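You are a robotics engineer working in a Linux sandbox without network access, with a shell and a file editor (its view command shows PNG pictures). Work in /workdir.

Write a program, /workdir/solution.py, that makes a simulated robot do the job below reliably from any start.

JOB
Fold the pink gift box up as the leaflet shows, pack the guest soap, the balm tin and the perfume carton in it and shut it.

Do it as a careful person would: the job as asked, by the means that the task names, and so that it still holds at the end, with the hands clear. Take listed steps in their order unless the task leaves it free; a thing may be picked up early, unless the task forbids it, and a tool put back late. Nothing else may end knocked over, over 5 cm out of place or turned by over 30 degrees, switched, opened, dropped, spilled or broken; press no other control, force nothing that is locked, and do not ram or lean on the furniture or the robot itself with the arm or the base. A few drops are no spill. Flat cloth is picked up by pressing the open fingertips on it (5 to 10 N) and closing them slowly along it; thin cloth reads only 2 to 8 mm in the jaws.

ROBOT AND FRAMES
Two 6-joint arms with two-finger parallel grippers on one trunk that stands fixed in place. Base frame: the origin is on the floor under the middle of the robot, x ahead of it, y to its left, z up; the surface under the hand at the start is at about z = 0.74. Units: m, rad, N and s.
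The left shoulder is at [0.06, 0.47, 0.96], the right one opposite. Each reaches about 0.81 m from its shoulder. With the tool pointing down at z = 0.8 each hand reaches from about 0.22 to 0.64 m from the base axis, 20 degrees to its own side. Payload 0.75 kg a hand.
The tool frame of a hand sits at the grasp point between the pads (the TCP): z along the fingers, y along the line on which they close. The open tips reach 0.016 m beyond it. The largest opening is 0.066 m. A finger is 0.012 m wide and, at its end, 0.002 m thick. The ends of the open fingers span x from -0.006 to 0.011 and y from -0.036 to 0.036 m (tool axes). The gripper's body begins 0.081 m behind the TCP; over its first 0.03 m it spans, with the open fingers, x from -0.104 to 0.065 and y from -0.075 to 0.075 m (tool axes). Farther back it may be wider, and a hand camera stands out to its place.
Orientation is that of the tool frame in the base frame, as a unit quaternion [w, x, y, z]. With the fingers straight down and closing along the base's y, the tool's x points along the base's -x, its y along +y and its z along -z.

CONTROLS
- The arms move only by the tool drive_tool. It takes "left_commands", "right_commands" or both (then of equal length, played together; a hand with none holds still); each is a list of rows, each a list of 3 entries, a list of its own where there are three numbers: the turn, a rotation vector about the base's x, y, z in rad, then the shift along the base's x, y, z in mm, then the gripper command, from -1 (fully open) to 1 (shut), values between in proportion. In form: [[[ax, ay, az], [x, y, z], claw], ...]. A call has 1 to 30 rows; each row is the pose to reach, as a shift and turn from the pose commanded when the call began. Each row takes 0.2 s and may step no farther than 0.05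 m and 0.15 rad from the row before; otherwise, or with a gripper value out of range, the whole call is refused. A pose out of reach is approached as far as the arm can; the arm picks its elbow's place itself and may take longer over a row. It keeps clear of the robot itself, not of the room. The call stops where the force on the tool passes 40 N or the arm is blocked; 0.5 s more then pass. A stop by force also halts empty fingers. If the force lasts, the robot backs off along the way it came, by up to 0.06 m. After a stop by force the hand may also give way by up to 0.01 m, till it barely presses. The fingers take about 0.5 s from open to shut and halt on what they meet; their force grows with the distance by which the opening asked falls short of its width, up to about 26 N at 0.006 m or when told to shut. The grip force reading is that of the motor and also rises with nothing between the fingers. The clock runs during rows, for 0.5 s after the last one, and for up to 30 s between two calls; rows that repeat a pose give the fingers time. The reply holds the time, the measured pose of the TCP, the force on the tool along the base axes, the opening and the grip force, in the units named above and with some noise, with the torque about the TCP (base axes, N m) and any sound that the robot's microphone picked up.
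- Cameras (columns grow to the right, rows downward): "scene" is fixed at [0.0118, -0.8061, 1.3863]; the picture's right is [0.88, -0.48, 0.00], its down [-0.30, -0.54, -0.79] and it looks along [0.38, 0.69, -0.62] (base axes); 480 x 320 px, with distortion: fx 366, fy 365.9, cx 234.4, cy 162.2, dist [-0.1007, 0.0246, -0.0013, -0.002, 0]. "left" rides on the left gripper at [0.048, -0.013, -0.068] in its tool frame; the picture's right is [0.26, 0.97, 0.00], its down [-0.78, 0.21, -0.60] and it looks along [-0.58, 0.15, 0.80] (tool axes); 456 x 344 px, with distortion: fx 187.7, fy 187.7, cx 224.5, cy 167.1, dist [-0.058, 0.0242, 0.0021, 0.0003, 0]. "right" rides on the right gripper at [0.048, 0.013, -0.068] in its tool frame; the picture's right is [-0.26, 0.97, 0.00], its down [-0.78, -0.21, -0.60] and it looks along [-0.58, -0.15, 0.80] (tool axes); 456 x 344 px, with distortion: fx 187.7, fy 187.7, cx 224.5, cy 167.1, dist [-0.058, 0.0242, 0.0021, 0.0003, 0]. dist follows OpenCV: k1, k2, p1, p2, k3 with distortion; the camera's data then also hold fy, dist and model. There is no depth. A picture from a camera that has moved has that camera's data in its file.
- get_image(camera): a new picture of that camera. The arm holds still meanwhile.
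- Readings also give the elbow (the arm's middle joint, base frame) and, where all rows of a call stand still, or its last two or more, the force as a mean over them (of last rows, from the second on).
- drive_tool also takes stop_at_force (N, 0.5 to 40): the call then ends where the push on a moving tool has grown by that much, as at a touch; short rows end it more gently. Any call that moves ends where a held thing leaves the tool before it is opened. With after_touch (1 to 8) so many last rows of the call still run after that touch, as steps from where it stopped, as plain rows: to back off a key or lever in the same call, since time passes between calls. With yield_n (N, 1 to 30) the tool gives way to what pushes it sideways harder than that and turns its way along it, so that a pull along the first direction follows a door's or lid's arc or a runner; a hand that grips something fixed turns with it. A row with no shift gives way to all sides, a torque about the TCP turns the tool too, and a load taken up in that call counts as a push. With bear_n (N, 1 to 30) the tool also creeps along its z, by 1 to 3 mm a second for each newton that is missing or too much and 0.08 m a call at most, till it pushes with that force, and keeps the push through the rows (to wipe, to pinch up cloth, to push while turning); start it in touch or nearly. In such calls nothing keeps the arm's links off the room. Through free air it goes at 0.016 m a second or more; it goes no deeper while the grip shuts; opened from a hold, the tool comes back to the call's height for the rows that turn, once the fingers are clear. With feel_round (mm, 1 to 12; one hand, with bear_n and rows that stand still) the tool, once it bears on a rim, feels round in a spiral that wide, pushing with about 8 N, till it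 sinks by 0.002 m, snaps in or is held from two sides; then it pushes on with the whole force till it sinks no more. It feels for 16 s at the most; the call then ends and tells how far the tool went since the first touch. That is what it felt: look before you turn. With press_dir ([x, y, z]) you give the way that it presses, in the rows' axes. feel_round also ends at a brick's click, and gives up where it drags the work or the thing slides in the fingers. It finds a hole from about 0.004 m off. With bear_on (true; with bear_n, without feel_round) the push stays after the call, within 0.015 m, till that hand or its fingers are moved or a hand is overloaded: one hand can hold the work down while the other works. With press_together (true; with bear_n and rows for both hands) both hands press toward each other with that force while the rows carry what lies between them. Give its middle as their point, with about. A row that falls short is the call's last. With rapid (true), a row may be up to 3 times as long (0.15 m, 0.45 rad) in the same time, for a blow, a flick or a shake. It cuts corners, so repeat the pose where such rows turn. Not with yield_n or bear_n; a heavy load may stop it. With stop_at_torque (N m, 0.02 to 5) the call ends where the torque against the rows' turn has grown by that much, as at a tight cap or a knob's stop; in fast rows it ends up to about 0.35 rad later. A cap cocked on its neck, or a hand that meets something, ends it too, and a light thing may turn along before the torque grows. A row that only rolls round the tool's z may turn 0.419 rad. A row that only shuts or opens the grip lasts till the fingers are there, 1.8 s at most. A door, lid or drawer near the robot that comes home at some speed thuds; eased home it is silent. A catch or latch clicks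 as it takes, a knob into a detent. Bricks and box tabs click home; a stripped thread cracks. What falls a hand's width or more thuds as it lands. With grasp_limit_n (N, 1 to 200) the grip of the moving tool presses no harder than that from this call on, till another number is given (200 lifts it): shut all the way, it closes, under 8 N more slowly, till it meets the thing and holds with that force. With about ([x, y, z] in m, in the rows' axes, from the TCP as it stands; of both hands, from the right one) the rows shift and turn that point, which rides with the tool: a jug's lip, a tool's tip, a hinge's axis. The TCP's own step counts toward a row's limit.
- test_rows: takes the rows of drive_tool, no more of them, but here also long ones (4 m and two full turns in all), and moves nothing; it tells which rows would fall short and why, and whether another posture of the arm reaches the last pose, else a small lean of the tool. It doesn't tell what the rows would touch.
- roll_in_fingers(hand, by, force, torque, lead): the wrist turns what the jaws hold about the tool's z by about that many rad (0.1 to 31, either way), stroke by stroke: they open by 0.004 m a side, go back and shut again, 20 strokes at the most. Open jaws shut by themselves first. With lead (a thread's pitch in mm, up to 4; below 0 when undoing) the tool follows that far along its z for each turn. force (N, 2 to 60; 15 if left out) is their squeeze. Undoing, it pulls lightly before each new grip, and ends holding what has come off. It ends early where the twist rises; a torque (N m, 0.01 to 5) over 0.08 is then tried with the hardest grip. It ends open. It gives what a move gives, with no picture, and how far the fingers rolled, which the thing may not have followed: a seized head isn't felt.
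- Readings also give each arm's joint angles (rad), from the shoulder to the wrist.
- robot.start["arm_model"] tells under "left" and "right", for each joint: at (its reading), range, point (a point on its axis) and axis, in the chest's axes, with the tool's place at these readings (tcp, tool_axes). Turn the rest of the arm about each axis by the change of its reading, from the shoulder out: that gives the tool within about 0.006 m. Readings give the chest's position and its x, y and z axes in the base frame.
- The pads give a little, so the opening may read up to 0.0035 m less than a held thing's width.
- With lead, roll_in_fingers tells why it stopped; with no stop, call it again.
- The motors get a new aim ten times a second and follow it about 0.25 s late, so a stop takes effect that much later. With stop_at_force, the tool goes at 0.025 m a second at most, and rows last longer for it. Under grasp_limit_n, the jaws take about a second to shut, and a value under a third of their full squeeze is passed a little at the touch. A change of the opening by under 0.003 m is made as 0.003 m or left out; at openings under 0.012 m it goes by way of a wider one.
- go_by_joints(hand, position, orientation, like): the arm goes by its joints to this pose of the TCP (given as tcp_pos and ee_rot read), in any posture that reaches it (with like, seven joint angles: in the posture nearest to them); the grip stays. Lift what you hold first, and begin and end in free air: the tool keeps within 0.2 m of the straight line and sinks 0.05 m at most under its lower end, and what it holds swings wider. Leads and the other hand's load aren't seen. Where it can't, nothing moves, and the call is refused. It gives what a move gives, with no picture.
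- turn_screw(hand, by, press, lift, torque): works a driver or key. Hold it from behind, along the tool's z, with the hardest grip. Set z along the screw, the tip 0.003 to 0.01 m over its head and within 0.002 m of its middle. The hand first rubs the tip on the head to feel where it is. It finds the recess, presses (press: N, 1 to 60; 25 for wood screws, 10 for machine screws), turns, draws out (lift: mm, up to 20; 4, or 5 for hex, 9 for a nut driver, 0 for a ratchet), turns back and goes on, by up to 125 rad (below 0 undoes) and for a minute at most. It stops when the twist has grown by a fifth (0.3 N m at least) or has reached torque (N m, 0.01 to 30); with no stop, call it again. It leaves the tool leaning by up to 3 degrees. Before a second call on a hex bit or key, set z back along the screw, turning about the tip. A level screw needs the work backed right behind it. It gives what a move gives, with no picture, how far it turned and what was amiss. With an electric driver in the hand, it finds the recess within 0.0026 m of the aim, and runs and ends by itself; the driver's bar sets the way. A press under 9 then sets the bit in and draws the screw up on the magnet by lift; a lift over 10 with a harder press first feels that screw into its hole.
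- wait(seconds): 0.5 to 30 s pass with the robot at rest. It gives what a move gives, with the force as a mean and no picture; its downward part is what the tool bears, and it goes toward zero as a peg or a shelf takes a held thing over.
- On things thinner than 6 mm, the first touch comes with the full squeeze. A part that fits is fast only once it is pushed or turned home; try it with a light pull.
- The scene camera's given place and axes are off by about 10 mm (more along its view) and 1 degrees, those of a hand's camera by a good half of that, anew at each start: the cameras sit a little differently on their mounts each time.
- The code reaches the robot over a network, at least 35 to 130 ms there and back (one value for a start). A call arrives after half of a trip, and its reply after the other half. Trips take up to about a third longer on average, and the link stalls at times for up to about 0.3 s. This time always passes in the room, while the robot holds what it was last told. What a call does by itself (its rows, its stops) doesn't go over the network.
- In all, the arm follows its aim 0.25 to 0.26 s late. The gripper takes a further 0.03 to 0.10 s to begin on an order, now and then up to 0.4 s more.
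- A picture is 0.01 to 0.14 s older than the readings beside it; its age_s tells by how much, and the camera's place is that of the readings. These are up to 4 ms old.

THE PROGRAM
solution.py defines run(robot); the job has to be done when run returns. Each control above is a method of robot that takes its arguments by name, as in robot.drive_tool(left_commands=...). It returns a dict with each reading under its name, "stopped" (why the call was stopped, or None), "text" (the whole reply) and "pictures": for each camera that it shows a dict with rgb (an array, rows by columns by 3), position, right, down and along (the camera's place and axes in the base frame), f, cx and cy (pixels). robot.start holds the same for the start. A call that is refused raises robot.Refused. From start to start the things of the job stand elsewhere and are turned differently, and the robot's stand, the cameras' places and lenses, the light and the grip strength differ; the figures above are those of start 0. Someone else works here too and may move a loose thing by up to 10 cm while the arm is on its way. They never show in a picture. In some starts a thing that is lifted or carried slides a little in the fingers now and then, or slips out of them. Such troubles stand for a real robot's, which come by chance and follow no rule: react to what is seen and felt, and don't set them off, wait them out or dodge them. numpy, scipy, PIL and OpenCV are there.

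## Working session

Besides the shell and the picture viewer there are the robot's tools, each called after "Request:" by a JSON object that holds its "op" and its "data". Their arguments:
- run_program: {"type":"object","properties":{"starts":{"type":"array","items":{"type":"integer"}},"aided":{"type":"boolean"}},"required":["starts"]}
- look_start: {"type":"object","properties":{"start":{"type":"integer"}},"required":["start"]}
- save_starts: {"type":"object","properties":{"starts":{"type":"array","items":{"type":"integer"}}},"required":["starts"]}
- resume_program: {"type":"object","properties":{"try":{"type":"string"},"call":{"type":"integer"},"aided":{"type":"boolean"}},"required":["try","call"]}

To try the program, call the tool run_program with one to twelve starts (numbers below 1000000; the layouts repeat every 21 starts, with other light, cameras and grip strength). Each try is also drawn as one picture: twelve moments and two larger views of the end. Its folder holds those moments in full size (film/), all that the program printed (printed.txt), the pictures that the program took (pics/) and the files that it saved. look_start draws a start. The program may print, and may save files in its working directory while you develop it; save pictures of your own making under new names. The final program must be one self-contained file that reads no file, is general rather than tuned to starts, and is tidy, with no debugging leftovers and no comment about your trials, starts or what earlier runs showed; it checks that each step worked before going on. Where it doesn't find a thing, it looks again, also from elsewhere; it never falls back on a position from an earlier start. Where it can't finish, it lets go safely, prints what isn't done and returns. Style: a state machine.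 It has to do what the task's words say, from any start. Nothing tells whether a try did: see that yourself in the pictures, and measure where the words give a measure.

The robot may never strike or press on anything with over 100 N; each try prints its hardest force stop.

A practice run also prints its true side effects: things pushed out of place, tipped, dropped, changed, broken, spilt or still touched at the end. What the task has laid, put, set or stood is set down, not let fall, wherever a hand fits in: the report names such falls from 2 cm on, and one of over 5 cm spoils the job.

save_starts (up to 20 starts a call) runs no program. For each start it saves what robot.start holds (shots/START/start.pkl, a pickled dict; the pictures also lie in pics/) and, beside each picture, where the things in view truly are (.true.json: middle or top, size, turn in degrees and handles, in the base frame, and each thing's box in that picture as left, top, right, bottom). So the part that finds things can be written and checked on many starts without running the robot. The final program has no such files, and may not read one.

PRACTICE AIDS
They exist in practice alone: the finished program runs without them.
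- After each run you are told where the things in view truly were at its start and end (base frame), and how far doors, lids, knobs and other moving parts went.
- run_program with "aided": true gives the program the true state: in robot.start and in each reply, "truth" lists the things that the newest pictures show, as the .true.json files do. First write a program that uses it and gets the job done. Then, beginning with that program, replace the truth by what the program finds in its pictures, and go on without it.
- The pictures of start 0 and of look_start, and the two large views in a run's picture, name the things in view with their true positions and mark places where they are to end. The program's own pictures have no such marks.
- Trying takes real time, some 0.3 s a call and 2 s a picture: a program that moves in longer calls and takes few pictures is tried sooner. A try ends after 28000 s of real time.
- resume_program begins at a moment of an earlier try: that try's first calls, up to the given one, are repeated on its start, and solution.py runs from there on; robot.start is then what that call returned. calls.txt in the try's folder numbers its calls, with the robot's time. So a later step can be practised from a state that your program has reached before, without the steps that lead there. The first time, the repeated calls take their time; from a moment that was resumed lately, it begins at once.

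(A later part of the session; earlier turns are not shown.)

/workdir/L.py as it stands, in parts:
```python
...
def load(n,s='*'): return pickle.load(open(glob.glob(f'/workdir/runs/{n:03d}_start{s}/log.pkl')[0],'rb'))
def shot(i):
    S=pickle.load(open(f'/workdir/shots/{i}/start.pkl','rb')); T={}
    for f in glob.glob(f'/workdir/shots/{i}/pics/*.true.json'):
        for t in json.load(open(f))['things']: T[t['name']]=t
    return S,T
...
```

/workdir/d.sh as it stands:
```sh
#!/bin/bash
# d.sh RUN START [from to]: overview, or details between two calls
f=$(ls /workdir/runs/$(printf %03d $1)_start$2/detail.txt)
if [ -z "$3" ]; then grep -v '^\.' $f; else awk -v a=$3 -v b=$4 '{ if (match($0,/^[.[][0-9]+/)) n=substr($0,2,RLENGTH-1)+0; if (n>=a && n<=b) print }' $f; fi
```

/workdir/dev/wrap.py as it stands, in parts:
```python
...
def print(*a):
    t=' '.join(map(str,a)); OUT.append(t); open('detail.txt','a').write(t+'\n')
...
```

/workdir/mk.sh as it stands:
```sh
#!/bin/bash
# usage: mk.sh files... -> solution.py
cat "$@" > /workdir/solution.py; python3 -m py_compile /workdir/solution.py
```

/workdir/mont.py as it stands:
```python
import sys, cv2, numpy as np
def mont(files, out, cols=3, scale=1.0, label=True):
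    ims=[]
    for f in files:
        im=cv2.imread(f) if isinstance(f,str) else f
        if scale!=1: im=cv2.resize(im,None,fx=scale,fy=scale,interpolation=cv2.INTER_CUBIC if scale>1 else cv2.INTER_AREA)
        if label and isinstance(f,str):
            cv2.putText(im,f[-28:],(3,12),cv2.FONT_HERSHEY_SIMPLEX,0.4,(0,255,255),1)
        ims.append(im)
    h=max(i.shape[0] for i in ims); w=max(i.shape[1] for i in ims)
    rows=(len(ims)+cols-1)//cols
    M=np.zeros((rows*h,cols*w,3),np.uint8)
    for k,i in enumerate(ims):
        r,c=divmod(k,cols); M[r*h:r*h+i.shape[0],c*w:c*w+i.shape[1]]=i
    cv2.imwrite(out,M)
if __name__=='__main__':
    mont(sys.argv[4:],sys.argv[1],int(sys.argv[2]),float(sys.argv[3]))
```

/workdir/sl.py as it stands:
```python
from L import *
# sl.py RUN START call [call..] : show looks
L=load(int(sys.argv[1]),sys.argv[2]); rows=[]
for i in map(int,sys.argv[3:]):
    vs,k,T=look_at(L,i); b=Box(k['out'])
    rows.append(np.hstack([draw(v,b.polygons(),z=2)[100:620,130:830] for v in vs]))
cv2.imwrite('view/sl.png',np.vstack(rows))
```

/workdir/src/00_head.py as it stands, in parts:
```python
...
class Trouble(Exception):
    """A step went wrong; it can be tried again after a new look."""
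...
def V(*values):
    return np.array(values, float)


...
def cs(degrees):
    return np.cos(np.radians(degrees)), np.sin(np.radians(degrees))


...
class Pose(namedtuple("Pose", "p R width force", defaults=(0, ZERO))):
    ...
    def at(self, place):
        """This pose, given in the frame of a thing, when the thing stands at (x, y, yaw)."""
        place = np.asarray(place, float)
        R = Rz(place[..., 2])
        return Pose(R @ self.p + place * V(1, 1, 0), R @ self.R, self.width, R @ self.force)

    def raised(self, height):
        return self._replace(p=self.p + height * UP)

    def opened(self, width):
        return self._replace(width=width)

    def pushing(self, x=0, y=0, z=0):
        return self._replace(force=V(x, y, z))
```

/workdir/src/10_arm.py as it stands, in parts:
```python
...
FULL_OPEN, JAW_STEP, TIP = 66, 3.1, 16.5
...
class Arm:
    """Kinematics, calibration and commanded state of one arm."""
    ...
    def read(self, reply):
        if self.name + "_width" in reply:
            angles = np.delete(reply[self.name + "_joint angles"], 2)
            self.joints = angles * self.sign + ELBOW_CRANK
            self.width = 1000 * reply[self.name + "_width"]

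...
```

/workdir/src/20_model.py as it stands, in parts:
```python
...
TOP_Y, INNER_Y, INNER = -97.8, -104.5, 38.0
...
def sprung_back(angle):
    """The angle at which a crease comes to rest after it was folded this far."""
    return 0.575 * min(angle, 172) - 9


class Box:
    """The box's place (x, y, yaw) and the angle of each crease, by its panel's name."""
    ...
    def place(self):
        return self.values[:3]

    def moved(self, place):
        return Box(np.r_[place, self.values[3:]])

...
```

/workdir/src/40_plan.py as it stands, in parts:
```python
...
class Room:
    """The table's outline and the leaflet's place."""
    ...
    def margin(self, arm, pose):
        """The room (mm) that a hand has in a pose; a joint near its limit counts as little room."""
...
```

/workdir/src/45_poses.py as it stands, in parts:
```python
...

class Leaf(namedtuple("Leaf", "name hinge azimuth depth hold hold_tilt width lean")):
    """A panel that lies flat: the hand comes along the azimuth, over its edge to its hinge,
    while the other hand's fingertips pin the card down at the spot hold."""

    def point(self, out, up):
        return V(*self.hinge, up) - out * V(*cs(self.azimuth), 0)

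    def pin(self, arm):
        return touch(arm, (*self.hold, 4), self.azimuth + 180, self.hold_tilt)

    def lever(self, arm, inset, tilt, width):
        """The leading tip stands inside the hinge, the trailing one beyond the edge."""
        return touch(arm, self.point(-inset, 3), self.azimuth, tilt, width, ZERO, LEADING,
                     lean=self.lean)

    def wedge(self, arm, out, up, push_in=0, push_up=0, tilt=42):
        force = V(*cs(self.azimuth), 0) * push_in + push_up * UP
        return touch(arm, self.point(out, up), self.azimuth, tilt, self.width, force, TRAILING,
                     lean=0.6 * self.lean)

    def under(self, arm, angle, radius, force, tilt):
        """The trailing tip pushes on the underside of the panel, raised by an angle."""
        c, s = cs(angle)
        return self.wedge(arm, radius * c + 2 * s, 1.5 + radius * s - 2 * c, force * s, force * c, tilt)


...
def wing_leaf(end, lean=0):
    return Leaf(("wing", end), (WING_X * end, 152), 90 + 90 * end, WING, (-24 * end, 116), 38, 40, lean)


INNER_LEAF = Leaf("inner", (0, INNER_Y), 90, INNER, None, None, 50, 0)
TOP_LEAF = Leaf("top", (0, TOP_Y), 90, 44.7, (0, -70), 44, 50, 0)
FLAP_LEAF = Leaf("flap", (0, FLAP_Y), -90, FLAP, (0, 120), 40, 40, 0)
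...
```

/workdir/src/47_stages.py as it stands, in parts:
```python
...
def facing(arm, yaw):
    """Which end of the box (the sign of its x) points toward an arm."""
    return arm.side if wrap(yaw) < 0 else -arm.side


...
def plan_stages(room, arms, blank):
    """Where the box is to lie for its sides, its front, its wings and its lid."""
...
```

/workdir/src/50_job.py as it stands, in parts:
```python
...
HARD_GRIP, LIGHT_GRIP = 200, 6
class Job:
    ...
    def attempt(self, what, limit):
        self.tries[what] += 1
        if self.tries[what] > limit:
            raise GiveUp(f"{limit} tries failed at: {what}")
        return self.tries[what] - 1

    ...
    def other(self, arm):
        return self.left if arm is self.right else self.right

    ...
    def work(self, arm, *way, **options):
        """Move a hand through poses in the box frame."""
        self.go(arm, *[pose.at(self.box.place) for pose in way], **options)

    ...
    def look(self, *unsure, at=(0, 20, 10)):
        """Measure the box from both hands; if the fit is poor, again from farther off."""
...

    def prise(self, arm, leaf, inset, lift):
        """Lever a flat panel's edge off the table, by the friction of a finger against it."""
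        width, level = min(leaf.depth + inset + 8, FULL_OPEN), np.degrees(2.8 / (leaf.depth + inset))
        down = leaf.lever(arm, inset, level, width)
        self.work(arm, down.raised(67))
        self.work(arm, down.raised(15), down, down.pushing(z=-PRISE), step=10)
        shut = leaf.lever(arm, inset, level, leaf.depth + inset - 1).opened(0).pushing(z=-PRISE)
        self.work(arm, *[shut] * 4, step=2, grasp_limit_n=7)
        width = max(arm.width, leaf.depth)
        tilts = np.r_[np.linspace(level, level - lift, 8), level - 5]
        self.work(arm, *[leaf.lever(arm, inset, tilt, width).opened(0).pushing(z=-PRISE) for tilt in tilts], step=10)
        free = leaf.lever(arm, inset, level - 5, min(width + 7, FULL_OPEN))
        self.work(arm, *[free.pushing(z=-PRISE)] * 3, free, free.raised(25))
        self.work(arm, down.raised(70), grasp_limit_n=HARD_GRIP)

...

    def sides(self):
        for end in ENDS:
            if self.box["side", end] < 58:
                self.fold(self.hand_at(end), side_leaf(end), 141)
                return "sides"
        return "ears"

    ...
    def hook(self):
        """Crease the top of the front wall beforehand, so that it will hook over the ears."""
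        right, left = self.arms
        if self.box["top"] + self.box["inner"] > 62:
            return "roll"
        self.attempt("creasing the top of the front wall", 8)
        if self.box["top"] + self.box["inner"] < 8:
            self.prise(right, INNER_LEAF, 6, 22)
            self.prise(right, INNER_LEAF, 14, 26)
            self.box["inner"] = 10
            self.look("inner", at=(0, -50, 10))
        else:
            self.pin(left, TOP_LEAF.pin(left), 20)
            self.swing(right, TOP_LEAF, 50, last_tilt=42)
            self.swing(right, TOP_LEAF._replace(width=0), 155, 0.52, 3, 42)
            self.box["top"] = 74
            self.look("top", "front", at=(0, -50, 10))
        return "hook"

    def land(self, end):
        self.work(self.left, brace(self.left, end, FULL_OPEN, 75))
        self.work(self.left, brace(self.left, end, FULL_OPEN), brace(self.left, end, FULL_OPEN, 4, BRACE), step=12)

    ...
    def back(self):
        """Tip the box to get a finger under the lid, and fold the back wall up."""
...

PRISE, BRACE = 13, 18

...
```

```bash
cd /workdir && cat > t.py <<'E'
from L import *
R=pickle.load(open('rooms.pkl','rb')); S,T=shot(0); arms=[Arm(h,S) for h in('right','left')]; r,l=arms
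for st in (0,4,7,13,17):
    t,lf,pl,g=R[st]; room=Room(t,lf); A,B,C,D=plan_stages(room,arms,Box(pl)); o=[]
    for nm,S_,f in (('side',A,side_leaf),('wing',C,lambda e:wing_leaf(e,C.lean))):
        for a in arms: o.append((nm,[int(room.margin(a,f(facing(a,S_.box.place[2])).lever(a,14,t,52).at(S_.box.place))) for t in(-23,-28,-33,-38)]))
    o.append(('inner',[int(room.margin(r,INNER_LEAF.lever(r,14,t,52).at(B.box.place))) for t in(-23,-28,-33,-38)]))
    o.append(('flap',[int(room.margin(l,FLAP_LEAF.lever(l,14,t,52).at(D.box.place))) for t in(-23,-28,-33,-38)]))
    print(st,A.box.place,C.box.place,C.lean,o)
E
python3 t.py
```

```text
0 [390.  15. -90.] [290.   0. -90.] -12 [('side', [30, 9, -35, -37]), ('side', [52, 37, 20, -3]), ('wing', [31, 12, -18, -38]), ('wing', [31, 12, -18, -38]), ('inner', [44, 27, 6, -38]), ('flap', [103, 93, 83, 72])]
4 [330. -15. -90.] [290.   0. -90.] -12 [('side', [75, 63, 49, 34]), ('side', [58, 43, 26, 4]), ('wing', [31, 12, -18, -38]), ('wing', [31, 12, -18, -38]), ('inner', [62, 49, 35, 17]), ('flap', [93, 84, 73, 61])]
7 [390. -15. -90.] [290.   0. -90.] -12 [('side', [52, 37, 20, -3]), ('side', [30, 9, -35, -37]), ('wing', [31, 12, -18, -38]), ('wing', [31, 12, -18, -38]), ('inner', [62, 49, 35, 17]), ('flap', [93, 84, 73, 61])]
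13 [400.   0. -90.] [340.   0. -90.] -25 [('side', [36, 18, -8, -37]), ('side', [36, 18, -8, -37]), ('wing', [29, 12, -11, -42]), ('wing', [29, 12, -11, -42]), ('inner', [49, 34, 16, -9]), ('flap', [90, 80, 69, 57])]
17 [410.   0. -90.] [340.   0. -90.] -25 [('side', [30, 10, -35, -37]), ('side', [30, 10, -35, -37]), ('wing', [29, 12, -11, -42]), ('wing', [29, 12, -11, -42]), ('inner', [44, 28, 7, -30]), ('flap', [90, 80, 69, 57])]
```

```bash
cd /workdir && python3 - <<'E'
s=open('src/50_job.py').read()
a=s.index("    def prise(self"); b=s.index("    def sides(self):")
s=s[:a]+'''    def prise(self, arm, leaf):
        """Give a flat panel a first bend, enough to get a fingertip under its edge."""
        self.work(arm, leaf.lever(arm, 0, 6, leaf.depth).raised(67), grasp_limit_n=HARD_GRIP)
        for inset, lift in leaf.levers:
            self.lever(arm, leaf, inset, lift)
        self.box[leaf.name] = 8
        self.look(leaf.name, at=leaf.sight())

    def lever(self, arm, leaf, inset, lift):
        """One fingertip stands inside the hinge while the other lifts the edge by friction."""
        width = leaf.depth + inset - 1
        level = np.degrees(2.2 / width)
        start, met = (leaf.lever(arm, inset + d, 2.2 * level, width).raised(2) for d in (-9, 4))
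        self.work(arm, *[start.raised(20)] * 2, start, start.pushing(z=-3),
                  met.pushing(*(1.5 * V(*cs(leaf.azimuth), -2))), step=7)
        self.box = self.box.moved(self.box.place + 4 * V(*cs(leaf.azimuth + self.box.place[2]), 0))

        def pressing(tilt, opening=0):
            pose = leaf.lever(arm, inset, tilt, max(width, opening))
            return pose.opened(opening).pushing(z=-PRISE)

        while self.room.margin(arm, pressing(-lift).at(self.box.place)) < 8 and lift > 18:
            lift -= 2
        self.work(arm, pressing(level, width).pushing(z=-3), pressing(level, width))
        self.work(arm, pressing(level), grasp_limit_n=SQUEEZE)
        self.work(arm, *map(pressing, np.linspace(level, -lift, 8)))
        held = abs(arm.width - width) < 8
        free = pressing(-4, min(width + 7, FULL_OPEN))
        self.work(arm, pressing(-4), free, free, free, free.pushing(), free.pushing().raised(20))
        if not held:
            raise Trouble(f"the edge of the {leaf.name} slipped off the finger")

    def swing(self, arm, leaf, angle, radius=0.7, extra=0, last_tilt=25):
        """Slip a fingertip under a prised panel and fold it over by an angle; it springs back."""
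        self.work(arm, leaf.wedge(arm, leaf.depth + 14, 60), leaf.wedge(arm, leaf.depth + 12, 15),
                  grasp_limit_n=HARD_GRIP)
        self.work(arm, leaf.wedge(arm, leaf.depth + 10, 1), leaf.wedge(arm, leaf.depth + 4, 0, 0, -2),
                  leaf.wedge(arm, leaf.depth - 10, 0, 3, -1), step=5)
        way = [leaf.under(arm, a, radius * leaf.depth, 1.5 + a / 60 + np.interp(a, (130, 145), (0, extra)),
                          np.interp(a, (50, 110), (42, last_tilt))) for a in np.linspace(20, angle, 14)]
        self.work(arm, *way, step=8)
        self.work(arm, *[pose.pushing() for pose in way[:1:-1]], leaf.wedge(arm, leaf.depth + 10, 70), step=15)

    def fold(self, arm, leaf, angle, extra=0):
        """Crease a panel by swinging it over."""
        self.attempt(f"folding the {leaf.name}", 5)
        if self.box[leaf.name] < 10:
            self.prise(arm, leaf)
        self.pin(self.other(arm), leaf.pin(self.other(arm)), 18)
        self.swing(arm, leaf, angle, extra=extra)
        self.box[leaf.name] = sprung_back(angle)
        self.look(leaf.name, at=leaf.sight())

'''+s[b:]
a=s.index('''        self.attempt("creasing the top'''); b=s.index("    def land(self")
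s=s[:a]+'''        self.attempt("creasing the top of the front wall", 5)
        if self.box["top"] + self.box["inner"] < 12:
            self.prise(right, TOP_LEAF)
        self.pin(left, TOP_LEAF.pin(left), 20)
        self.swing(right, TOP_LEAF, 50, last_tilt=42)
        self.swing(right, TOP_LEAF._replace(width=0), 155, 0.52, 3, 42)
        self.box["top"] = 74
        self.look("top", "front", at=TOP_LEAF.sight())
        return "hook"

'''+s[b:]
s=s.replace("PRISE, BRACE = 13, 18","PRISE, SQUEEZE, BRACE = 22, 9, 22")
open('src/50_job.py','w').write(s)
s=open('src/45_poses.py').read()
s=s.replace('''class Leaf(namedtuple("Leaf", "name hinge azimuth depth hold hold_tilt width lean")):''','''class Leaf(namedtuple("Leaf", "name hinge azimuth depth hold hold_tilt width lean levers",
                      defaults=(0, ((6, 20), (14, 26))))):''')
s=s.replace('''    def pin(self, arm):''','''    def sight(self):
        """The point to look at in order to measure the panel."""
        return V(*self.hinge, 10) * V(0.33, 0.7, 1)

    def pin(self, arm):''')
s=s.replace('''INNER_LEAF = Leaf("inner", (0, INNER_Y), 90, INNER, None, None, 50, 0)
TOP_LEAF = Leaf("top", (0, TOP_Y), 90, 44.7, (0, -70), 44, 50, 0)''','''TOP_LEAF = Leaf("top", (0, TOP_Y), 90, 44.7, (0, -70), 44, 50, 0, ((-2.5, 22), (6, 30), (14, 32)))''')
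open('src/45_poses.py','w').write(s)
E
cat > dev/x1.py <<'E'
STOP='wings'
FROM='049_start7'
E
./mk.sh src/*.py dev/wrap.py dev/x1.py
```

```text
(no output)
```

Request:
{"op": "resume_program", "data": {"try": "049_start7", "call": 188, "aided": true}}

```text
start 7: the program ran to its end; ended at 447 s after 16 calls; force stops 0; side effects: none; picture: runs/050_start7/film.png
truly, at the start (base frame, m): pink gift box middle [0.358, -0.003, 0.741], turned -103.0 degrees; guest soap middle [0.497, 0.285, 0.749], turned 79.0 degrees; pink gift box inside top [0.36, -0.003, 0.743], turned -103.0 degrees; balm tin middle [0.397, 0.256, 0.749], turned 164.0 degrees; perfume carton middle [0.477, -0.241, 0.75], turned -8.0 degrees; pink gift box right side middle [0.335, -0.108, 0.741], turned to 0.0 degrees (shut 90.0, open 0.0); pink gift box right back ear middle [0.41, -0.124, 0.741], turned to 0.0 degrees (shut 90.0, open 0.0); pink gift box right front ear middle [0.258, -0.09, 0.741], turned to -0.0 degrees (shut 90.0, open 0.0); pink gift box back wall middle [0.434, -0.02, 0.741], turned to -0.0 degrees (shut 90.0, open 0.0); pink gift box front wall middle [0.283, 0.014, 0.741], turned to -0.0 degrees (shut 90.0, open 0.0); pink gift box wall top middle [0.26, 0.019, 0.741], turned to -0.0 degrees (shut 90.0, open 0.0); pink gift box right lid wing middle [0.485, -0.13, 0.741], turned to 0.0 degrees (shut 90.0, open 0.0); pink gift box inner wall middle [0.237, 0.024, 0.741], turned to 0.0 degrees (shut 90.0, open 0.0); pink gift box lid middle [0.504, -0.035, 0.741], turned to -0.0 degrees (shut 90.0, open 0.0); pink gift box left side middle [0.382, 0.102, 0.741], turned to 0.0 degrees (shut 90.0, open 0.0); pink gift box left back ear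 middle [0.456, 0.085, 0.741], turned to 0.0 degrees (shut 90.0, open 0.0)
truly, at the end (base frame, m): pink gift box middle [0.392, 0.015, 0.742], turned 1.0 degrees; guest soap middle [0.497, 0.285, 0.749], turned 79.0 degrees; pink gift box inside top [0.392, 0.016, 0.743], turned 1.0 degrees; balm tin middle [0.567, 0.379, 0.749], turned -141.0 degrees; perfume carton middle [0.503, -0.301, 0.75], turned -90.0 degrees; pink gift box inner wall middle [0.395, -0.108, 0.75], turned to 24.4 degrees (shut 90.0, open 0.0); pink gift box wall top middle [0.394, -0.087, 0.742], turned to 0.2 degrees (shut 90.0, open 0.0); pink gift box front wall middle [0.394, -0.063, 0.742], turned to -0.0 degrees (shut 90.0, open 0.0); pink gift box right front ear middle [0.464, -0.046, 0.769], turned to 71.0 degrees (shut 90.0, open 0.0); pink gift box left front ear middle [0.323, -0.048, 0.769], turned to 71.3 degrees (shut 90.0, open 0.0); pink gift box right side middle [0.486, 0.016, 0.761], turned to 70.1 degrees (shut 90.0, open 0.0); pink gift box left side middle [0.299, 0.013, 0.761], turned to 70.9 degrees (shut 90.0, open 0.0); pink gift box left back ear middle [0.319, 0.075, 0.768], turned to 69.7 degrees (shut 90.0, open 0.0); pink gift box left lid wing middle [0.293, 0.165, 0.742], turned to 0.0 degrees (shut 90.0, open 0.0); pink gift box right back ear middle [0.464, 0.075, 0.768], turned to 74.8 degrees (shut 90.0, open 0.0); pink gift box back wall middle [0.391, 0.092, 0.742], turned to 0.0 degrees (shut 90.0, open 0.0)
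truly, parts that move: pink gift box right side turns from 90 (shut) to 0 (open) degrees: 0 at the start, 0 to 81.5 on the way, 70.1 at the end; pink gift box right back ear turns from 90 (shut) to 0 (open) degrees: 0 at the start, -1 to 155.1 on the way, 74.8 at the end; pink gift box right front ear turns from 90 (shut) to 0 (open) degrees: -0 at the start, -1.2 to 147.8 on the way, 71 at the end; pink gift box back wall turns from 90 (shut) to 0 (open) degrees: -0 at the start, -0.3 to 0.9 on the way, 0 at the end; pink gift box front wall turns from 90 (shut) to 0 (open) degrees: -0 at the start, -0.1 to 1.5 on the way, -0 at the end; pink gift box wall top turns from 90 (shut) to 0 (open) degrees: -0 at the start, -0 to 15 on the way, 0.2 at the end; pink gift box right lid wing turns from 90 (shut) to 0 (open) degrees: 0 at the start, 0 to 0 on the way, 0 at the end; pink gift box inner wall turns from 90 (shut) to 0 (open) degrees: 0 at the start, 0 to 53.2 on the way, 24.4 at the end
resume (395.7, (0.3258, 0.1208, 0.9277)) 395.8
[189] 395.8 hook
EXC Trouble('the edge of the top slipped off the finger') ['run:1225', 'step:1786', 'step:1228', 'hook:1582', 'prise:1492', 'lever:1518']
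calls 205 pics 0 cpu 0 clock 447.1
```

```bash
cd /workdir; ./d.sh 50 7 140 214
```

```text
[189] 395.8 hook
.189 prise:1490 r[3.3 -120.2 68.2] e[0.8 0.8 0.7] w45.0 | @=(391,-1,0) s+=70 s-=71 fe+=71 fe-=71 be-=70
.190 lever:1501 r[4.7 -125.9 3.1] e[2.2 -8.1 0.6] w42.5 | be+=75
.191 lever:1511 r[5.4 -126.3 2.5] e[2.9 -4.4 0.6] w40.8 | @=(391,1,0)
.192 lever:1512 r[5.4 -126.3 2.5] e[2.9 -4.4 0.6] w40.5 |
.193 lever:1513 r[6.2 -123.7 12.5] e[3.7 -3.4 1.4] w39.8 | top=6 inner=21
.194 lever:1516 r[4.8 -126.5 23.1] e[2.3 -1.2 -1.6] w48.0 | @=(390,2,0) top=0 inner=6
.195 lever:1501 r[4.9 -121.1 2.5] e[2.4 -7.6 0. ] w49.5 |
.196 lever:1511 r[6. -122.7 2. ] e[3.5 -5.1 0.1] w48.5 | @=(390,4,1)
.197 lever:1512 r[5.7 -122.4 2. ] e[3.2 -4.8 0.1] w48.3 |
.198 lever:1513 r[6.9 -117.8 15.7] e[4.4 -3.6 -0.2] w45.5 | top=15 inner=31
.199 lever:1516 r[5.4 -121.2 24.9] e[2.9 -0.1 -0.1] w56.5 | @=(390,6,1) top=1 inner=12
.200 lever:1501 r[4.5 -116.8 3.3] e[2. -7.3 0.8] w58.0 |
.201 lever:1511 r[4.5 -117.2 2.2] e[2. -3.6 0.4] w57.0 | @=(390,9,1)
.202 lever:1512 r[4.5 -117.2 2.2] e[2. -3.6 0.4] w56.8 |
.203 lever:1513 r[4.7 -109.6 16.8] e[2.2 -0.5 -2. ] w48.3 | top=10 inner=53
.204 lever:1516 r[4.8 -117.6 24.3] e[2.3 -0.5 -1. ] w65.0 | @=(392,15,1) top=0 inner=24
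EXC Trouble('the edge of the top slipped off the finger') ['run:1225', 'step:1786', 'step:1228', 'hook:1582', 'prise:1492', 'lever:1518']
calls 205 pics 0 cpu 0 clock 447.1
```

```bash
cd /workdir && python3 - <<'E'
s=open('src/50_job.py').read()
a=s.index("    def lever(self"); b=s.index("    def swing(self")
s=s[:a]+'''    def lever(self, arm, leaf, inset, lift):
        """One fingertip stands inside the hinge while the other lifts the edge by friction."""
        width = leaf.depth + inset - 1
        level = np.degrees(2.2 / width)

        def pressing(tilt, opening=0):
            pose = leaf.lever(arm, inset, tilt, max(width, opening))
            return pose.opened(opening).pushing(z=-PRISE)

        while self.room.margin(arm, pressing(-lift).at(self.box.place)) < 8 and lift > 18:
            lift -= 2
        down = leaf.lever(arm, inset + 3, level, width + 10)
        self.work(arm, *[down.raised(20)] * 2, down, down.pushing(z=-4), step=8)
        self.work(arm, *[pressing(level, width).pushing(z=-4)] * 3, pressing(level, width), grasp_limit_n=SQUEEZE)
        self.work(arm, pressing(level))
        self.work(arm, *map(pressing, np.linspace(level, -lift, 8)))
        held = arm.width > leaf.depth - 12
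        free = pressing(-4, width + 7)
        self.work(arm, pressing(-4), free, free, free, free.pushing(), free.pushing().raised(20))
        if not held:
            raise Trouble(f"the edge of the {leaf.name} slipped off the finger")

'''+s[b:]
open('src/50_job.py','w').write(s)
s=open('src/45_poses.py').read()
s=s.replace("((-2.5, 22), (6, 30), (14, 32))","((-2.5, 22), (4, 28))")
open('src/45_poses.py','w').write(s)
E
./mk.sh src/*.py dev/wrap.py dev/x1.py
```

```text
(no output)
```

Request:
{"op": "resume_program", "data": {"try": "049_start7", "call": 188, "aided": true}}

```text
start 7: the program ran to its end; ended at 584 s after 71 calls; force stops 0; side effects: none; picture: runs/051_start7/film.png
truly, at the start (base frame, m): pink gift box middle [0.358, -0.003, 0.741], turned -103.0 degrees; guest soap middle [0.497, 0.285, 0.749], turned 79.0 degrees; pink gift box inside top [0.36, -0.003, 0.743], turned -103.0 degrees; balm tin middle [0.397, 0.256, 0.749], turned 164.0 degrees; perfume carton middle [0.477, -0.241, 0.75], turned -8.0 degrees; pink gift box right side middle [0.335, -0.108, 0.741], turned to 0.0 degrees (shut 90.0, open 0.0); pink gift box right back ear middle [0.41, -0.124, 0.741], turned to 0.0 degrees (shut 90.0, open 0.0); pink gift box right front ear middle [0.258, -0.09, 0.741], turned to -0.0 degrees (shut 90.0, open 0.0); pink gift box back wall middle [0.434, -0.02, 0.741], turned to -0.0 degrees (shut 90.0, open 0.0); pink gift box front wall middle [0.283, 0.014, 0.741], turned to -0.0 degrees (shut 90.0, open 0.0); pink gift box wall top middle [0.26, 0.019, 0.741], turned to -0.0 degrees (shut 90.0, open 0.0); pink gift box right lid wing middle [0.485, -0.13, 0.741], turned to 0.0 degrees (shut 90.0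, open 0.0); pink gift box inner wall middle [0.237, 0.024, 0.741], turned to 0.0 degrees (shut 90.0, open 0.0); pink gift box lid middle [0.504, -0.035, 0.741], turned to -0.0 degrees (shut 90.0, open 0.0); pink gift box left side middle [0.382, 0.102, 0.741], turned to 0.0 degrees (shut 90.0, open 0.0); pink gift box left back ear middle [0.456, 0.085, 0.741], turned to 0.0 degrees (shut 90.0, open 0.0)
truly, at the end (base frame, m): pink gift box middle [0.298, -0.001, 0.742], turned -90.0 degrees; guest soap middle [0.497, 0.285, 0.749], turned 79.0 degrees; pink gift box inside top [0.3, -0.001, 0.743], turned -90.0 degrees; balm tin middle [0.567, 0.379, 0.749], turned -141.0 degrees; perfume carton middle [0.503, -0.301, 0.75], turned -90.0 degrees; pink gift box right side middle [0.298, -0.088, 0.762], turned to 88.4 degrees (shut 90.0, open 0.0); pink gift box left side middle [0.298, 0.086, 0.762], turned to 88.4 degrees (shut 90.0, open 0.0); pink gift box wall top middle [0.244, -0.001, 0.783], turned to 81.2 degrees (shut 90.0, open 0.0); pink gift box inner wall middle [0.248, -0.001, 0.763], turned to 97.7 degrees (shut 90.0, open 0.0); pink gift box front wall middle [0.241, -0.001, 0.762], turned to 89.3 degrees (shut 90.0, open 0.0); pink gift box right back ear middle [0.357, -0.066, 0.762], turned to 74.8 degrees (shut 90.0, open 0.0); pink gift box left back ear middle [0.359, 0.064, 0.762], turned to 69.7 degrees (shut 90.0, open 0.0); pink gift box back wall middle [0.375, -0.001, 0.742], turned to -0.0 degrees (shut 90.0, open 0.0); pink gift box right lid wing middle [0.45, -0.098, 0.742], turned to 0.1 degrees (shut 90.0, open 0.0); pink gift box left lid wing middle [0.449, 0.096, 0.742], turned to 0.1 degrees (shut 90.0, open 0.0); pink gift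 box lid middle [0.447, -0.001, 0.742], turned to 0.0 degrees (shut 90.0, open 0.0)
truly, parts that move: pink gift box right side turns from 90 (shut) to 0 (open) degrees: 0 at the start, 0 to 92.2 on the way, 88.4 at the end; pink gift box right back ear turns from 90 (shut) to 0 (open) degrees: 0 at the start, 0 to 74.8 on the way, 74.8 at the end; pink gift box right front ear turns from 90 (shut) to 0 (open) degrees: -0 at the start, -0 to 97.3 on the way, 89.5 at the end; pink gift box back wall turns from 90 (shut) to 0 (open) degrees: -0 at the start, -0.5 to 1 on the way, -0 at the end; pink gift box front wall turns from 90 (shut) to 0 (open) degrees: -0 at the start, -0.1 to 89.9 on the way, 89.3 at the end; pink gift box wall top turns from 90 (shut) to 0 (open) degrees: -0 at the start, -0 to 138.8 on the way, 81.2 at the end; pink gift box right lid wing turns from 90 (shut) to 0 (open) degrees: 0 at the start, 0 to 0.1 on the way, 0.1 at the end; pink gift box inner wall turns from 90 (shut) to 0 (open) degrees: 0 at the start, -1.3 to 107.2 on the way, 97.7 at the end
  LOOK err[-7.   0.1 -0.2] mis 0.000 s- 94/88 be- 80/70 |
[260] 584.4 turn
[260] 584.4 wings
calls 260 pics 10 cpu 1 clock 584.4
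```

```bash
cd /workdir; ./d.sh 51 7 140 260; python3 sl.py 51 7 260
```

```text
[189] 395.8 hook
.189 prise:1490 r[3.2 -120.2 68. ] e[0.7 0.8 0.5] w45.0 | @=(391,-1,0) s+=70 s-=71 fe+=71 fe-=71 be+=75 be-=70
.190 lever:1508 r[1.7 -124.2 2.2] e[-0.8 -0.3 0.6] w51.0 |
.191 lever:1509 r[2.8 -121.6 2.1] e[0.3 0.3 0.3] w45.2 | @=(392,-1,0)
.192 lever:1510 r[2.8 -121.6 2.1] e[0.3 0.3 0.3] w45.2 |
.193 lever:1511 r[3.3 -119.3 12.2] e[0.8 1. 1.1] w44.0 | top=14 inner=13
.194 lever:1514 r[3.5 -123.6 23.6] e[1. 1.7 -1.2] w47.8 | @=(391,-2,0) top=1 inner=1
.195 lever:1508 r[3.3 -121.5 2. ] e[0.8 -0.9 0.4] w58.3 |
.196 lever:1509 r[3. -119.2 1.7] e[0.5 -0.6 -0.2] w52.7 |
.197 lever:1510 r[3. -119.2 1.7] e[0.5 -0.6 -0.2] w52.7 |
.198 lever:1511 r[4.2 -115. 15.8] e[1.7 0.8 1.1] w50.3 | top=25 inner=14
.199 lever:1514 r[3.3 -121. 23.6] e[0.8 1. -1.4] w55.0 | @=(391,-4,0) top=9 inner=1
.200 look:1281 r[-71.8 -162.8 175.4] e[0.9 -1.1 2.2] w66.0 l[-75.4 24.7 171.3] e[-1.2 -1.1 -1.3] w66.0 |
  LOOK err[-7.4  0.  -0.6] mis 0.000 top 6/9 be- 81/70 |
.203 pin:1272 l[2.2 -69.2 71.9] e[-0.3 0.8 -2.1] w0.0 |
.204 pin:1273 l[1.7 -69.2 4.1] e[-0.8 0.8 0.1] w0.0 |
.205 swing:1520 r[5.5 -134.6 33.5] e[3. 0.6 1.1] w50.0 |
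.206 swing:1522 r[10.1 -116.9 18.9] e[7.6 -3.7 1.5] w50.0 |
.207 swing:1526 r[6.1 -103. 39.3] e[3.6 -2.9 -2.3] w50.8 | top=33 inner=12
.208 swing:1527 r[2.9 -132.8 87.2] e[0.4 0.4 -0.2] w50.0 | top=12 inner=0
.209 swing:1520 r[5.3 -153. 16.7] e[2.8 0.8 1. ] w0.0 |
.210 swing:1522 r[10. -140.3 1.3] e[7.5 -8.5 0.6] w0.0 |
.211 swing:1526 r[6.4 -80.3 15.8] e[3.9 -3.5 2. ] w0.0 | @=(393,-1,1) top=139 inner=3 fe+=86 fe-=86
.212 swing:1527 r[3.7 -151.7 71. ] e[1.2 0.1 0.3] w0.0 | top=72 fe+=76 fe-=76
.213 look:1281 r[-72.5 -162.6 174.5] e[-0.1 -0.7 1.3] w66.0 l[-75.8 25.8 172.4] e[-1.2 0.2 -0.2] w66.0 | @=(394,-2,1)
  LOOK err[-7.5 -0.5 -0. ] mis 0.000 front 1/0 top 74/72 s+ 74/70 be- 81/70 |
[216] 476.5 hook
[216] 476.5 roll
.216 pin:1272 l[27.4 35.9 73.3] e[-0.1 -0.1 -0.7] w0.0 |
.217 pin:1273 l[26.8 36.1 3.3] e[-0.7 0.1 -0.7] w0.0 | @=(394,-3,1)
.218 roll:1605 r[-36.5 -105.1 33.1] e[1. 0.4 0.5] w29.7 |
.219 roll:1606 r[-35.9 -80.2 55.3] e[1.6 -4.2 -0.8] w2.0 | @=(394,-2,1) front=34 top=75 inner=-1
.220 roll:1607 r[-35.7 -97.2 70.8] e[1.8 -0.6 -0.7] w30.0 | front=13 top=72
.221 look:1281 r[-74.2 -121.8 174.9] e[0.7 -0.3 1.7] w66.0 l[-73.5 67. 173.2] e[-1.4 1. 0.6] w66.0 | @=(394,-3,1)
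  LOOK err[-7.6  1.2 -0.1] mis 0.000 front 12/13 s+ 75/70 be- 81/70 |
.224 land:1589 l[76.4 10.4 78.6] e[-1.1 0.8 -2.2] w66.0 |
.225 land:1590 l[76.7 11.7 9.2] e[-0.9 2.1 -0.6] w65.5 |
.226 roll:1611 r[4.4 -114.7 34.9] e[1.9 -0.9 -0.3] w66.0 |
.227 roll:1612 r[0.1 -56.6 45.9] e[-2.4 -0.5 -4.8] w66.0 | front=43
.228 draw:1593 l[66.1 13.1 9.2] e[1.9 3.5 0.8] w45.5 | @=(393,-1,1) s+=92 fe+=89
.229 roll:1616 r[-0.6 -41.1 55.7] e[-3.1 1.4 -2.6] w66.0 | front=86 top=64 fe-=106
.230 roll:1617 r[-1.8 -43.3 46.7] e[-4.3 4.3 -0.3] w39.3 | @=(391,1,0) front=90 top=62 fe-=111
.231 roll:1618 r[-3.8 -42.1 37.4] e[-6.3 3.7 -4.9] w36.0 | front=87 top=79 inner=4 s-=80 fe-=118
.232 leave:1596 l[73.6 11.3 75.9] e[-1. 1.7 -4.6] w60.0 | @=(391,4,0) top=81 s+=87
.233 land:1589 l[-79.4 8. 80.1] e[-1.9 -1.5 -0.7] w66.0 | front=85
.234 land:1590 l[-77.9 11.5 9.7] e[-0.3 2. -0.1] w64.8 | fe-=116
.235 roll:1621 r[-5.4 -42.5 43.6] e[-7.9 4.8 -2.5] w39.0 | top=67 inner=1 s+=82 s-=76 fe+=92 fe-=102
.236 draw:1593 l[-67.7 11.1 8.7] e[-3.5 1.6 0.3] w44.0 | s-=92 fe-=89
.237 roll:1623 r[-3.6 -38.1 32. ] e[-6.1 4.2 -3.3] w35.0 | front=90 top=73 inner=33 s+=87 fe+=97
.238 leave:1596 l[-73.9 9.5 79.5] e[0.7 0. -1. ] w60.5 | @=(395,1,0) front=87 top=96 inner=22 s+=90 s-=90 fe+=89
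.239 rest:1269 l[-109. 346.3 308.1] e[-1.1 0.4 4.5] w66.0 |
.240 roll:1628 r[-2.3 -44.8 20.8] e[-4.8 -1.9 -9. ] w32.3 | @=(395,0,0) top=98 inner=35
.241 roll:1628 r[-1.9 -46.1 15.5] e[-4.4 -1.5 -9.5] w27.0 | @=(395,-2,0) inner=47
.242 roll:1628 r[-2.9 -47.8 13.3] e[-5.4 -0.3 -8.2] w20.3 | inner=59
.243 roll:1628 r[-2. -48. 13.1] e[-4.5 2.3 -6. ] w20.3 |
[244] 549.6 lock
.244 lock:1635 r[1.2 -46.1 16.3] e[-1.3 3.9 3.3] w20.5 | @=(398,-1,1) tilt=1
.245 lock:1640 r[0.3 -50.7 3. ] e[-2.2 -0.7 -3. ] w25.5 | @=(398,-7,1) tilt=0
.246 lock:1641 r[4.3 -46.2 7.8] e[1.8 3.8 1.8] w8.3 | @=(402,5,1) tilt=1 front=90 top=73 inner=107 s+=88 s-=88
.247 lock:1642 r[-0.9 -52.5 4.1] e[-3.4 -2.5 -7.9] w8.3 | @=(396,-1,1) tilt=0
   heard click, click
.248 lock:1643 r[1.7 -49.2 87.2] e[-0.8 0.8 -2.8] w30.2 | @=(396,-2,1) top=81 inner=98
.249 look:1281 r[-72.8 -72.4 173.4] e[1.9 -0.8 0.2] w66.0 l[-73. 116.3 172. ] e[-0.8 0.3 -0.6] w66.0 |
  LOOK err[-7.1  0.4 -0.2] mis 0.000 front 89/89 top 80/81 inner 98/98 s+ 92/88 s- 85/88 be- 81/70 |
[252] 562.8 clear
[252] 562.8 turn
.252 rest:1269 r[-120.4 -336.8 307.9] e[-0.3 -0.9 4.7] w66.0 |
.253 turn:1478 l[-88.3 22.3 23.4] e[0.1 -0.2 0. ] w30.0 |
.254 turn:1479 l[-88.3 22.2 22.4] e[0.1 -0.3 -1. ] w2.0 | @=(393,-3,1)
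.255 turn:1480 l[-75.3 91. 26. ] e[-0.1 -0.1 -0.4] w2.0 | @=(297,-1,-90) tilt=1
.256 turn:1482 l[-88.6 23.5 72. ] e[-0.1 1. -1.4] w30.0 | @=(298,-1,-90) tilt=0
.257 look:1281 r[92.9 -52.4 173.8] e[0.1 0.9 0.6] w66.0 l[-94.3 -53.7 175.8] e[0.5 -0.1 3.1] w65.5 |
  LOOK err[-7.   0.1 -0.2] mis 0.000 s- 94/88 be- 80/70 |
[260] 584.4 turn
[260] 584.4 wings
calls 260 pics 10 cpu 1 clock 584.4Traceback (most recent call last):
  File "/workdir/sl.py", line 5, in <module>
    vs,k,T=look_at(L,i); b=Box(k['out'])
           ~~~~~~~^^^^^
  File "/workdir/L.py", line 32, in look_at
    while 'look' not in L[i]: i-=1
                        ~^^^
IndexError: list index out of range
```

View /workdir/view/sl.png

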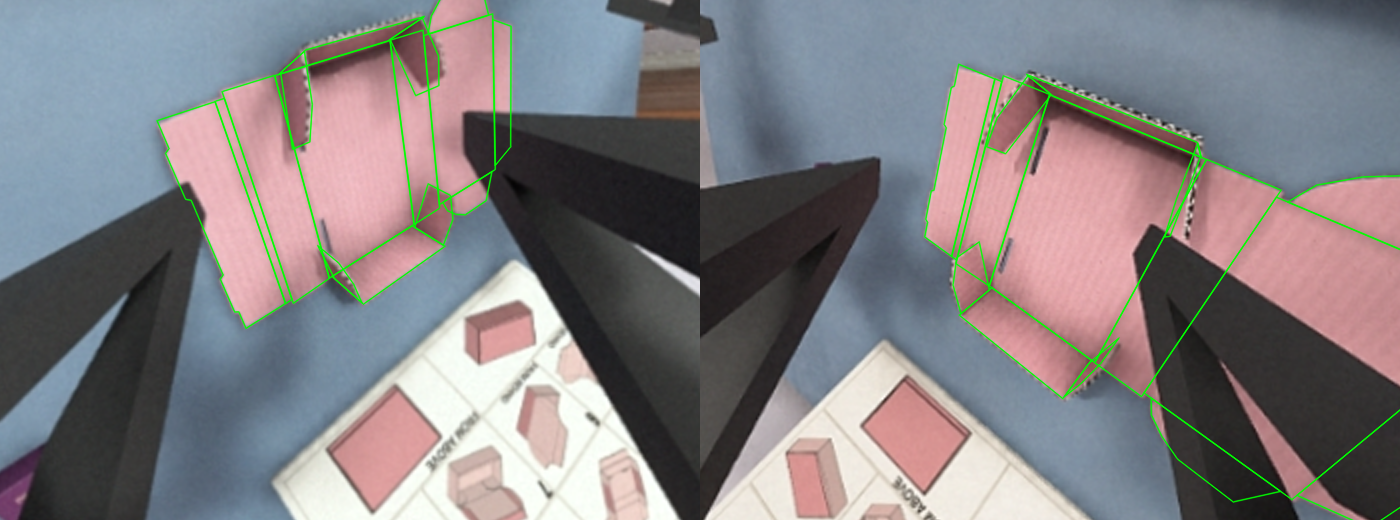

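```bash
cd /workdir && python3 - <<'E'
s=open('src/50_job.py').read()
s=s.replace("down = leaf.lever(arm, inset + 3, level, width + 10)","down = leaf.lever(arm, inset, level, width + 7)")
s=s.replace("*[pressing(level, width).pushing(z=-4)] * 3, pressing(level, width), grasp","*[pressing(level, width - 3).pushing(z=-4)] * 3, pressing(level, width - 3), grasp")
open('src/50_job.py','w').write(s)
s=open('src/45_poses.py').read()
s=s.replace("((-2.5, 22), (4, 28))","((1, 22), (8, 28))").replace("((6, 20), (14, 26))","((7, 20), (15, 26))")
open('src/45_poses.py','w').write(s)
s=open('L.py').read()
s=s.replace("    while 'look' not in L[i]: i-=1","    i=min(i,len(L)-1)\n    while 'look' not in L[i]: i-=1")
open('L.py','w').write(s)
E
cat > dev/x1.py <<'E'
FROM='051_start7'
E
./mk.sh src/*.py dev/wrap.py dev/x1.py
```

```text
(no output)
```

Request:
{"op": "resume_program", "data": {"try": "051_start7", "call": 259, "aided": true}}

```text
start 7: the program ran to its end; ended at 863 s after 107 calls; force stops 0; side effects: none; picture: runs/052_start7/film.png
truly, at the start (base frame, m): pink gift box middle [0.358, -0.003, 0.741], turned -103.0 degrees; guest soap middle [0.497, 0.285, 0.749], turned 79.0 degrees; pink gift box inside top [0.36, -0.003, 0.743], turned -103.0 degrees; balm tin middle [0.397, 0.256, 0.749], turned 164.0 degrees; perfume carton middle [0.477, -0.241, 0.75], turned -8.0 degrees; pink gift box right side middle [0.335, -0.108, 0.741], turned to 0.0 degrees (shut 90.0, open 0.0); pink gift box right back ear middle [0.41, -0.124, 0.741], turned to 0.0 degrees (shut 90.0, open 0.0); pink gift box right front ear middle [0.258, -0.09, 0.741], turned to -0.0 degrees (shut 90.0, open 0.0); pink gift box back wall middle [0.434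, -0.02, 0.741], turned to -0.0 degrees (shut 90.0, open 0.0); pink gift box front wall middle [0.283, 0.014, 0.741], turned to -0.0 degrees (shut 90.0, open 0.0); pink gift box wall top middle [0.26, 0.019, 0.741], turned to -0.0 degrees (shut 90.0, open 0.0); pink gift box right lid wing middle [0.485, -0.13, 0.741], turned to 0.0 degrees (shut 90.0, open 0.0); pink gift box inner wall middle [0.237, 0.024, 0.741], turned to 0.0 degrees (shut 90.0, open 0.0); pink gift box lid middle [0.504, -0.035, 0.741], turned to -0.0 degrees (shut 90.0, open 0.0); pink gift box left side middle [0.382, 0.102, 0.741], turned to 0.0 degrees (shut 90.0, open 0.0); pink gift box left back ear middle [0.456, 0.085, 0.741], turned to 0.0 degrees (shut 90.0, open 0.0)
truly, at the end (base frame, m): pink gift box middle [0.391, 0.006, 0.741], turned -3.0 degrees; guest soap middle [0.497, 0.285, 0.749], turned 79.0 degrees; pink gift box inside top [0.391, 0.007, 0.743], turned -3.0 degrees; balm tin middle [0.567, 0.379, 0.749], turned -141.0 degrees; perfume carton middle [0.503, -0.301, 0.75], turned -90.0 degrees; pink gift box lid flap middle [0.398, 0.16, 0.844], turned to 56.4 degrees (shut 90.0, open 0.0); pink gift box left lid wing middle [0.315, 0.128, 0.798], turned to 91.1 degrees (shut 90.0, open 0.0); pink gift box wall top middle [0.388, -0.048, 0.783], turned to 90.3 degrees (shut 90.0, open 0.0); pink gift box lid middle [0.397, 0.134, 0.787], turned to 45.7 degrees (shut 90.0, open 0.0); pink gift box left side middle [0.304, 0.01, 0.762], turned to 89.0 degrees (shut 90.0, open 0.0); pink gift box front wall middle [0.388, -0.051, 0.762], turned to 89.3 degrees (shut 90.0, open 0.0); pink gift box inner wall middle [0.388, -0.044, 0.762], turned to 88.7 degrees (shut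 90.0, open 0.0); pink gift box left back ear middle [0.33, 0.067, 0.762], turned to 78.3 degrees (shut 90.0, open 0.0); pink gift box right lid wing middle [0.478, 0.12, 0.798], turned to 90.9 degrees (shut 90.0, open 0.0); pink gift box back wall middle [0.394, 0.083, 0.744], turned to 6.9 degrees (shut 90.0, open 0.0); pink gift box right side middle [0.477, 0.001, 0.762], turned to 89.0 degrees (shut 90.0, open 0.0)
truly, parts that move: pink gift box right side turns from 90 (shut) to 0 (open) degrees: 0 at the start, 0 to 92.2 on the way, 89 at the end; pink gift box right back ear turns from 90 (shut) to 0 (open) degrees: 0 at the start, 0 to 106.9 on the way, 80.3 at the end; pink gift box right front ear turns from 90 (shut) to 0 (open) degrees: -0 at the start, -0 to 97.3 on the way, 89.5 at the end; pink gift box back wall turns from 90 (shut) to 0 (open) degrees: -0 at the start, -0.7 to 24.2 on the way, 6.9 at the end; pink gift box front wall turns from 90 (shut) to 0 (open) degrees: -0 at the start, -0.1 to 90.5 on the way, 89.3 at the end; pink gift box wall top turns from 90 (shut) to 0 (open) degrees: -0 at the start, -0 to 138.8 on the way, 90.3 at the end; pink gift box right lid wing turns from 90 (shut) to 0 (open) degrees: 0 at the start, 0 to 172 on the way, 90.9 at the end; pink gift box inner wall turns from 90 (shut) to 0 (open) degrees: 0 at the start, -1.3 to 107.2 on the way, 88.7 at the end
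  LOOK err[-7.8  0.2 -0.2] mis 0.000 top 77/90 inner 98/89 back 8/7 lid 45/46 flap 61/56 w+ 96/91 w- 95/91 |
[367] 863.1 back
EXC GiveUp('3 tries failed at: folding the back wall') ['run:1842', 'run:1225', 'step:1784', 'step:1228', 'back:1670', 'attempt:1233']
calls 367 pics 20 cpu 2 clock 863.1
```

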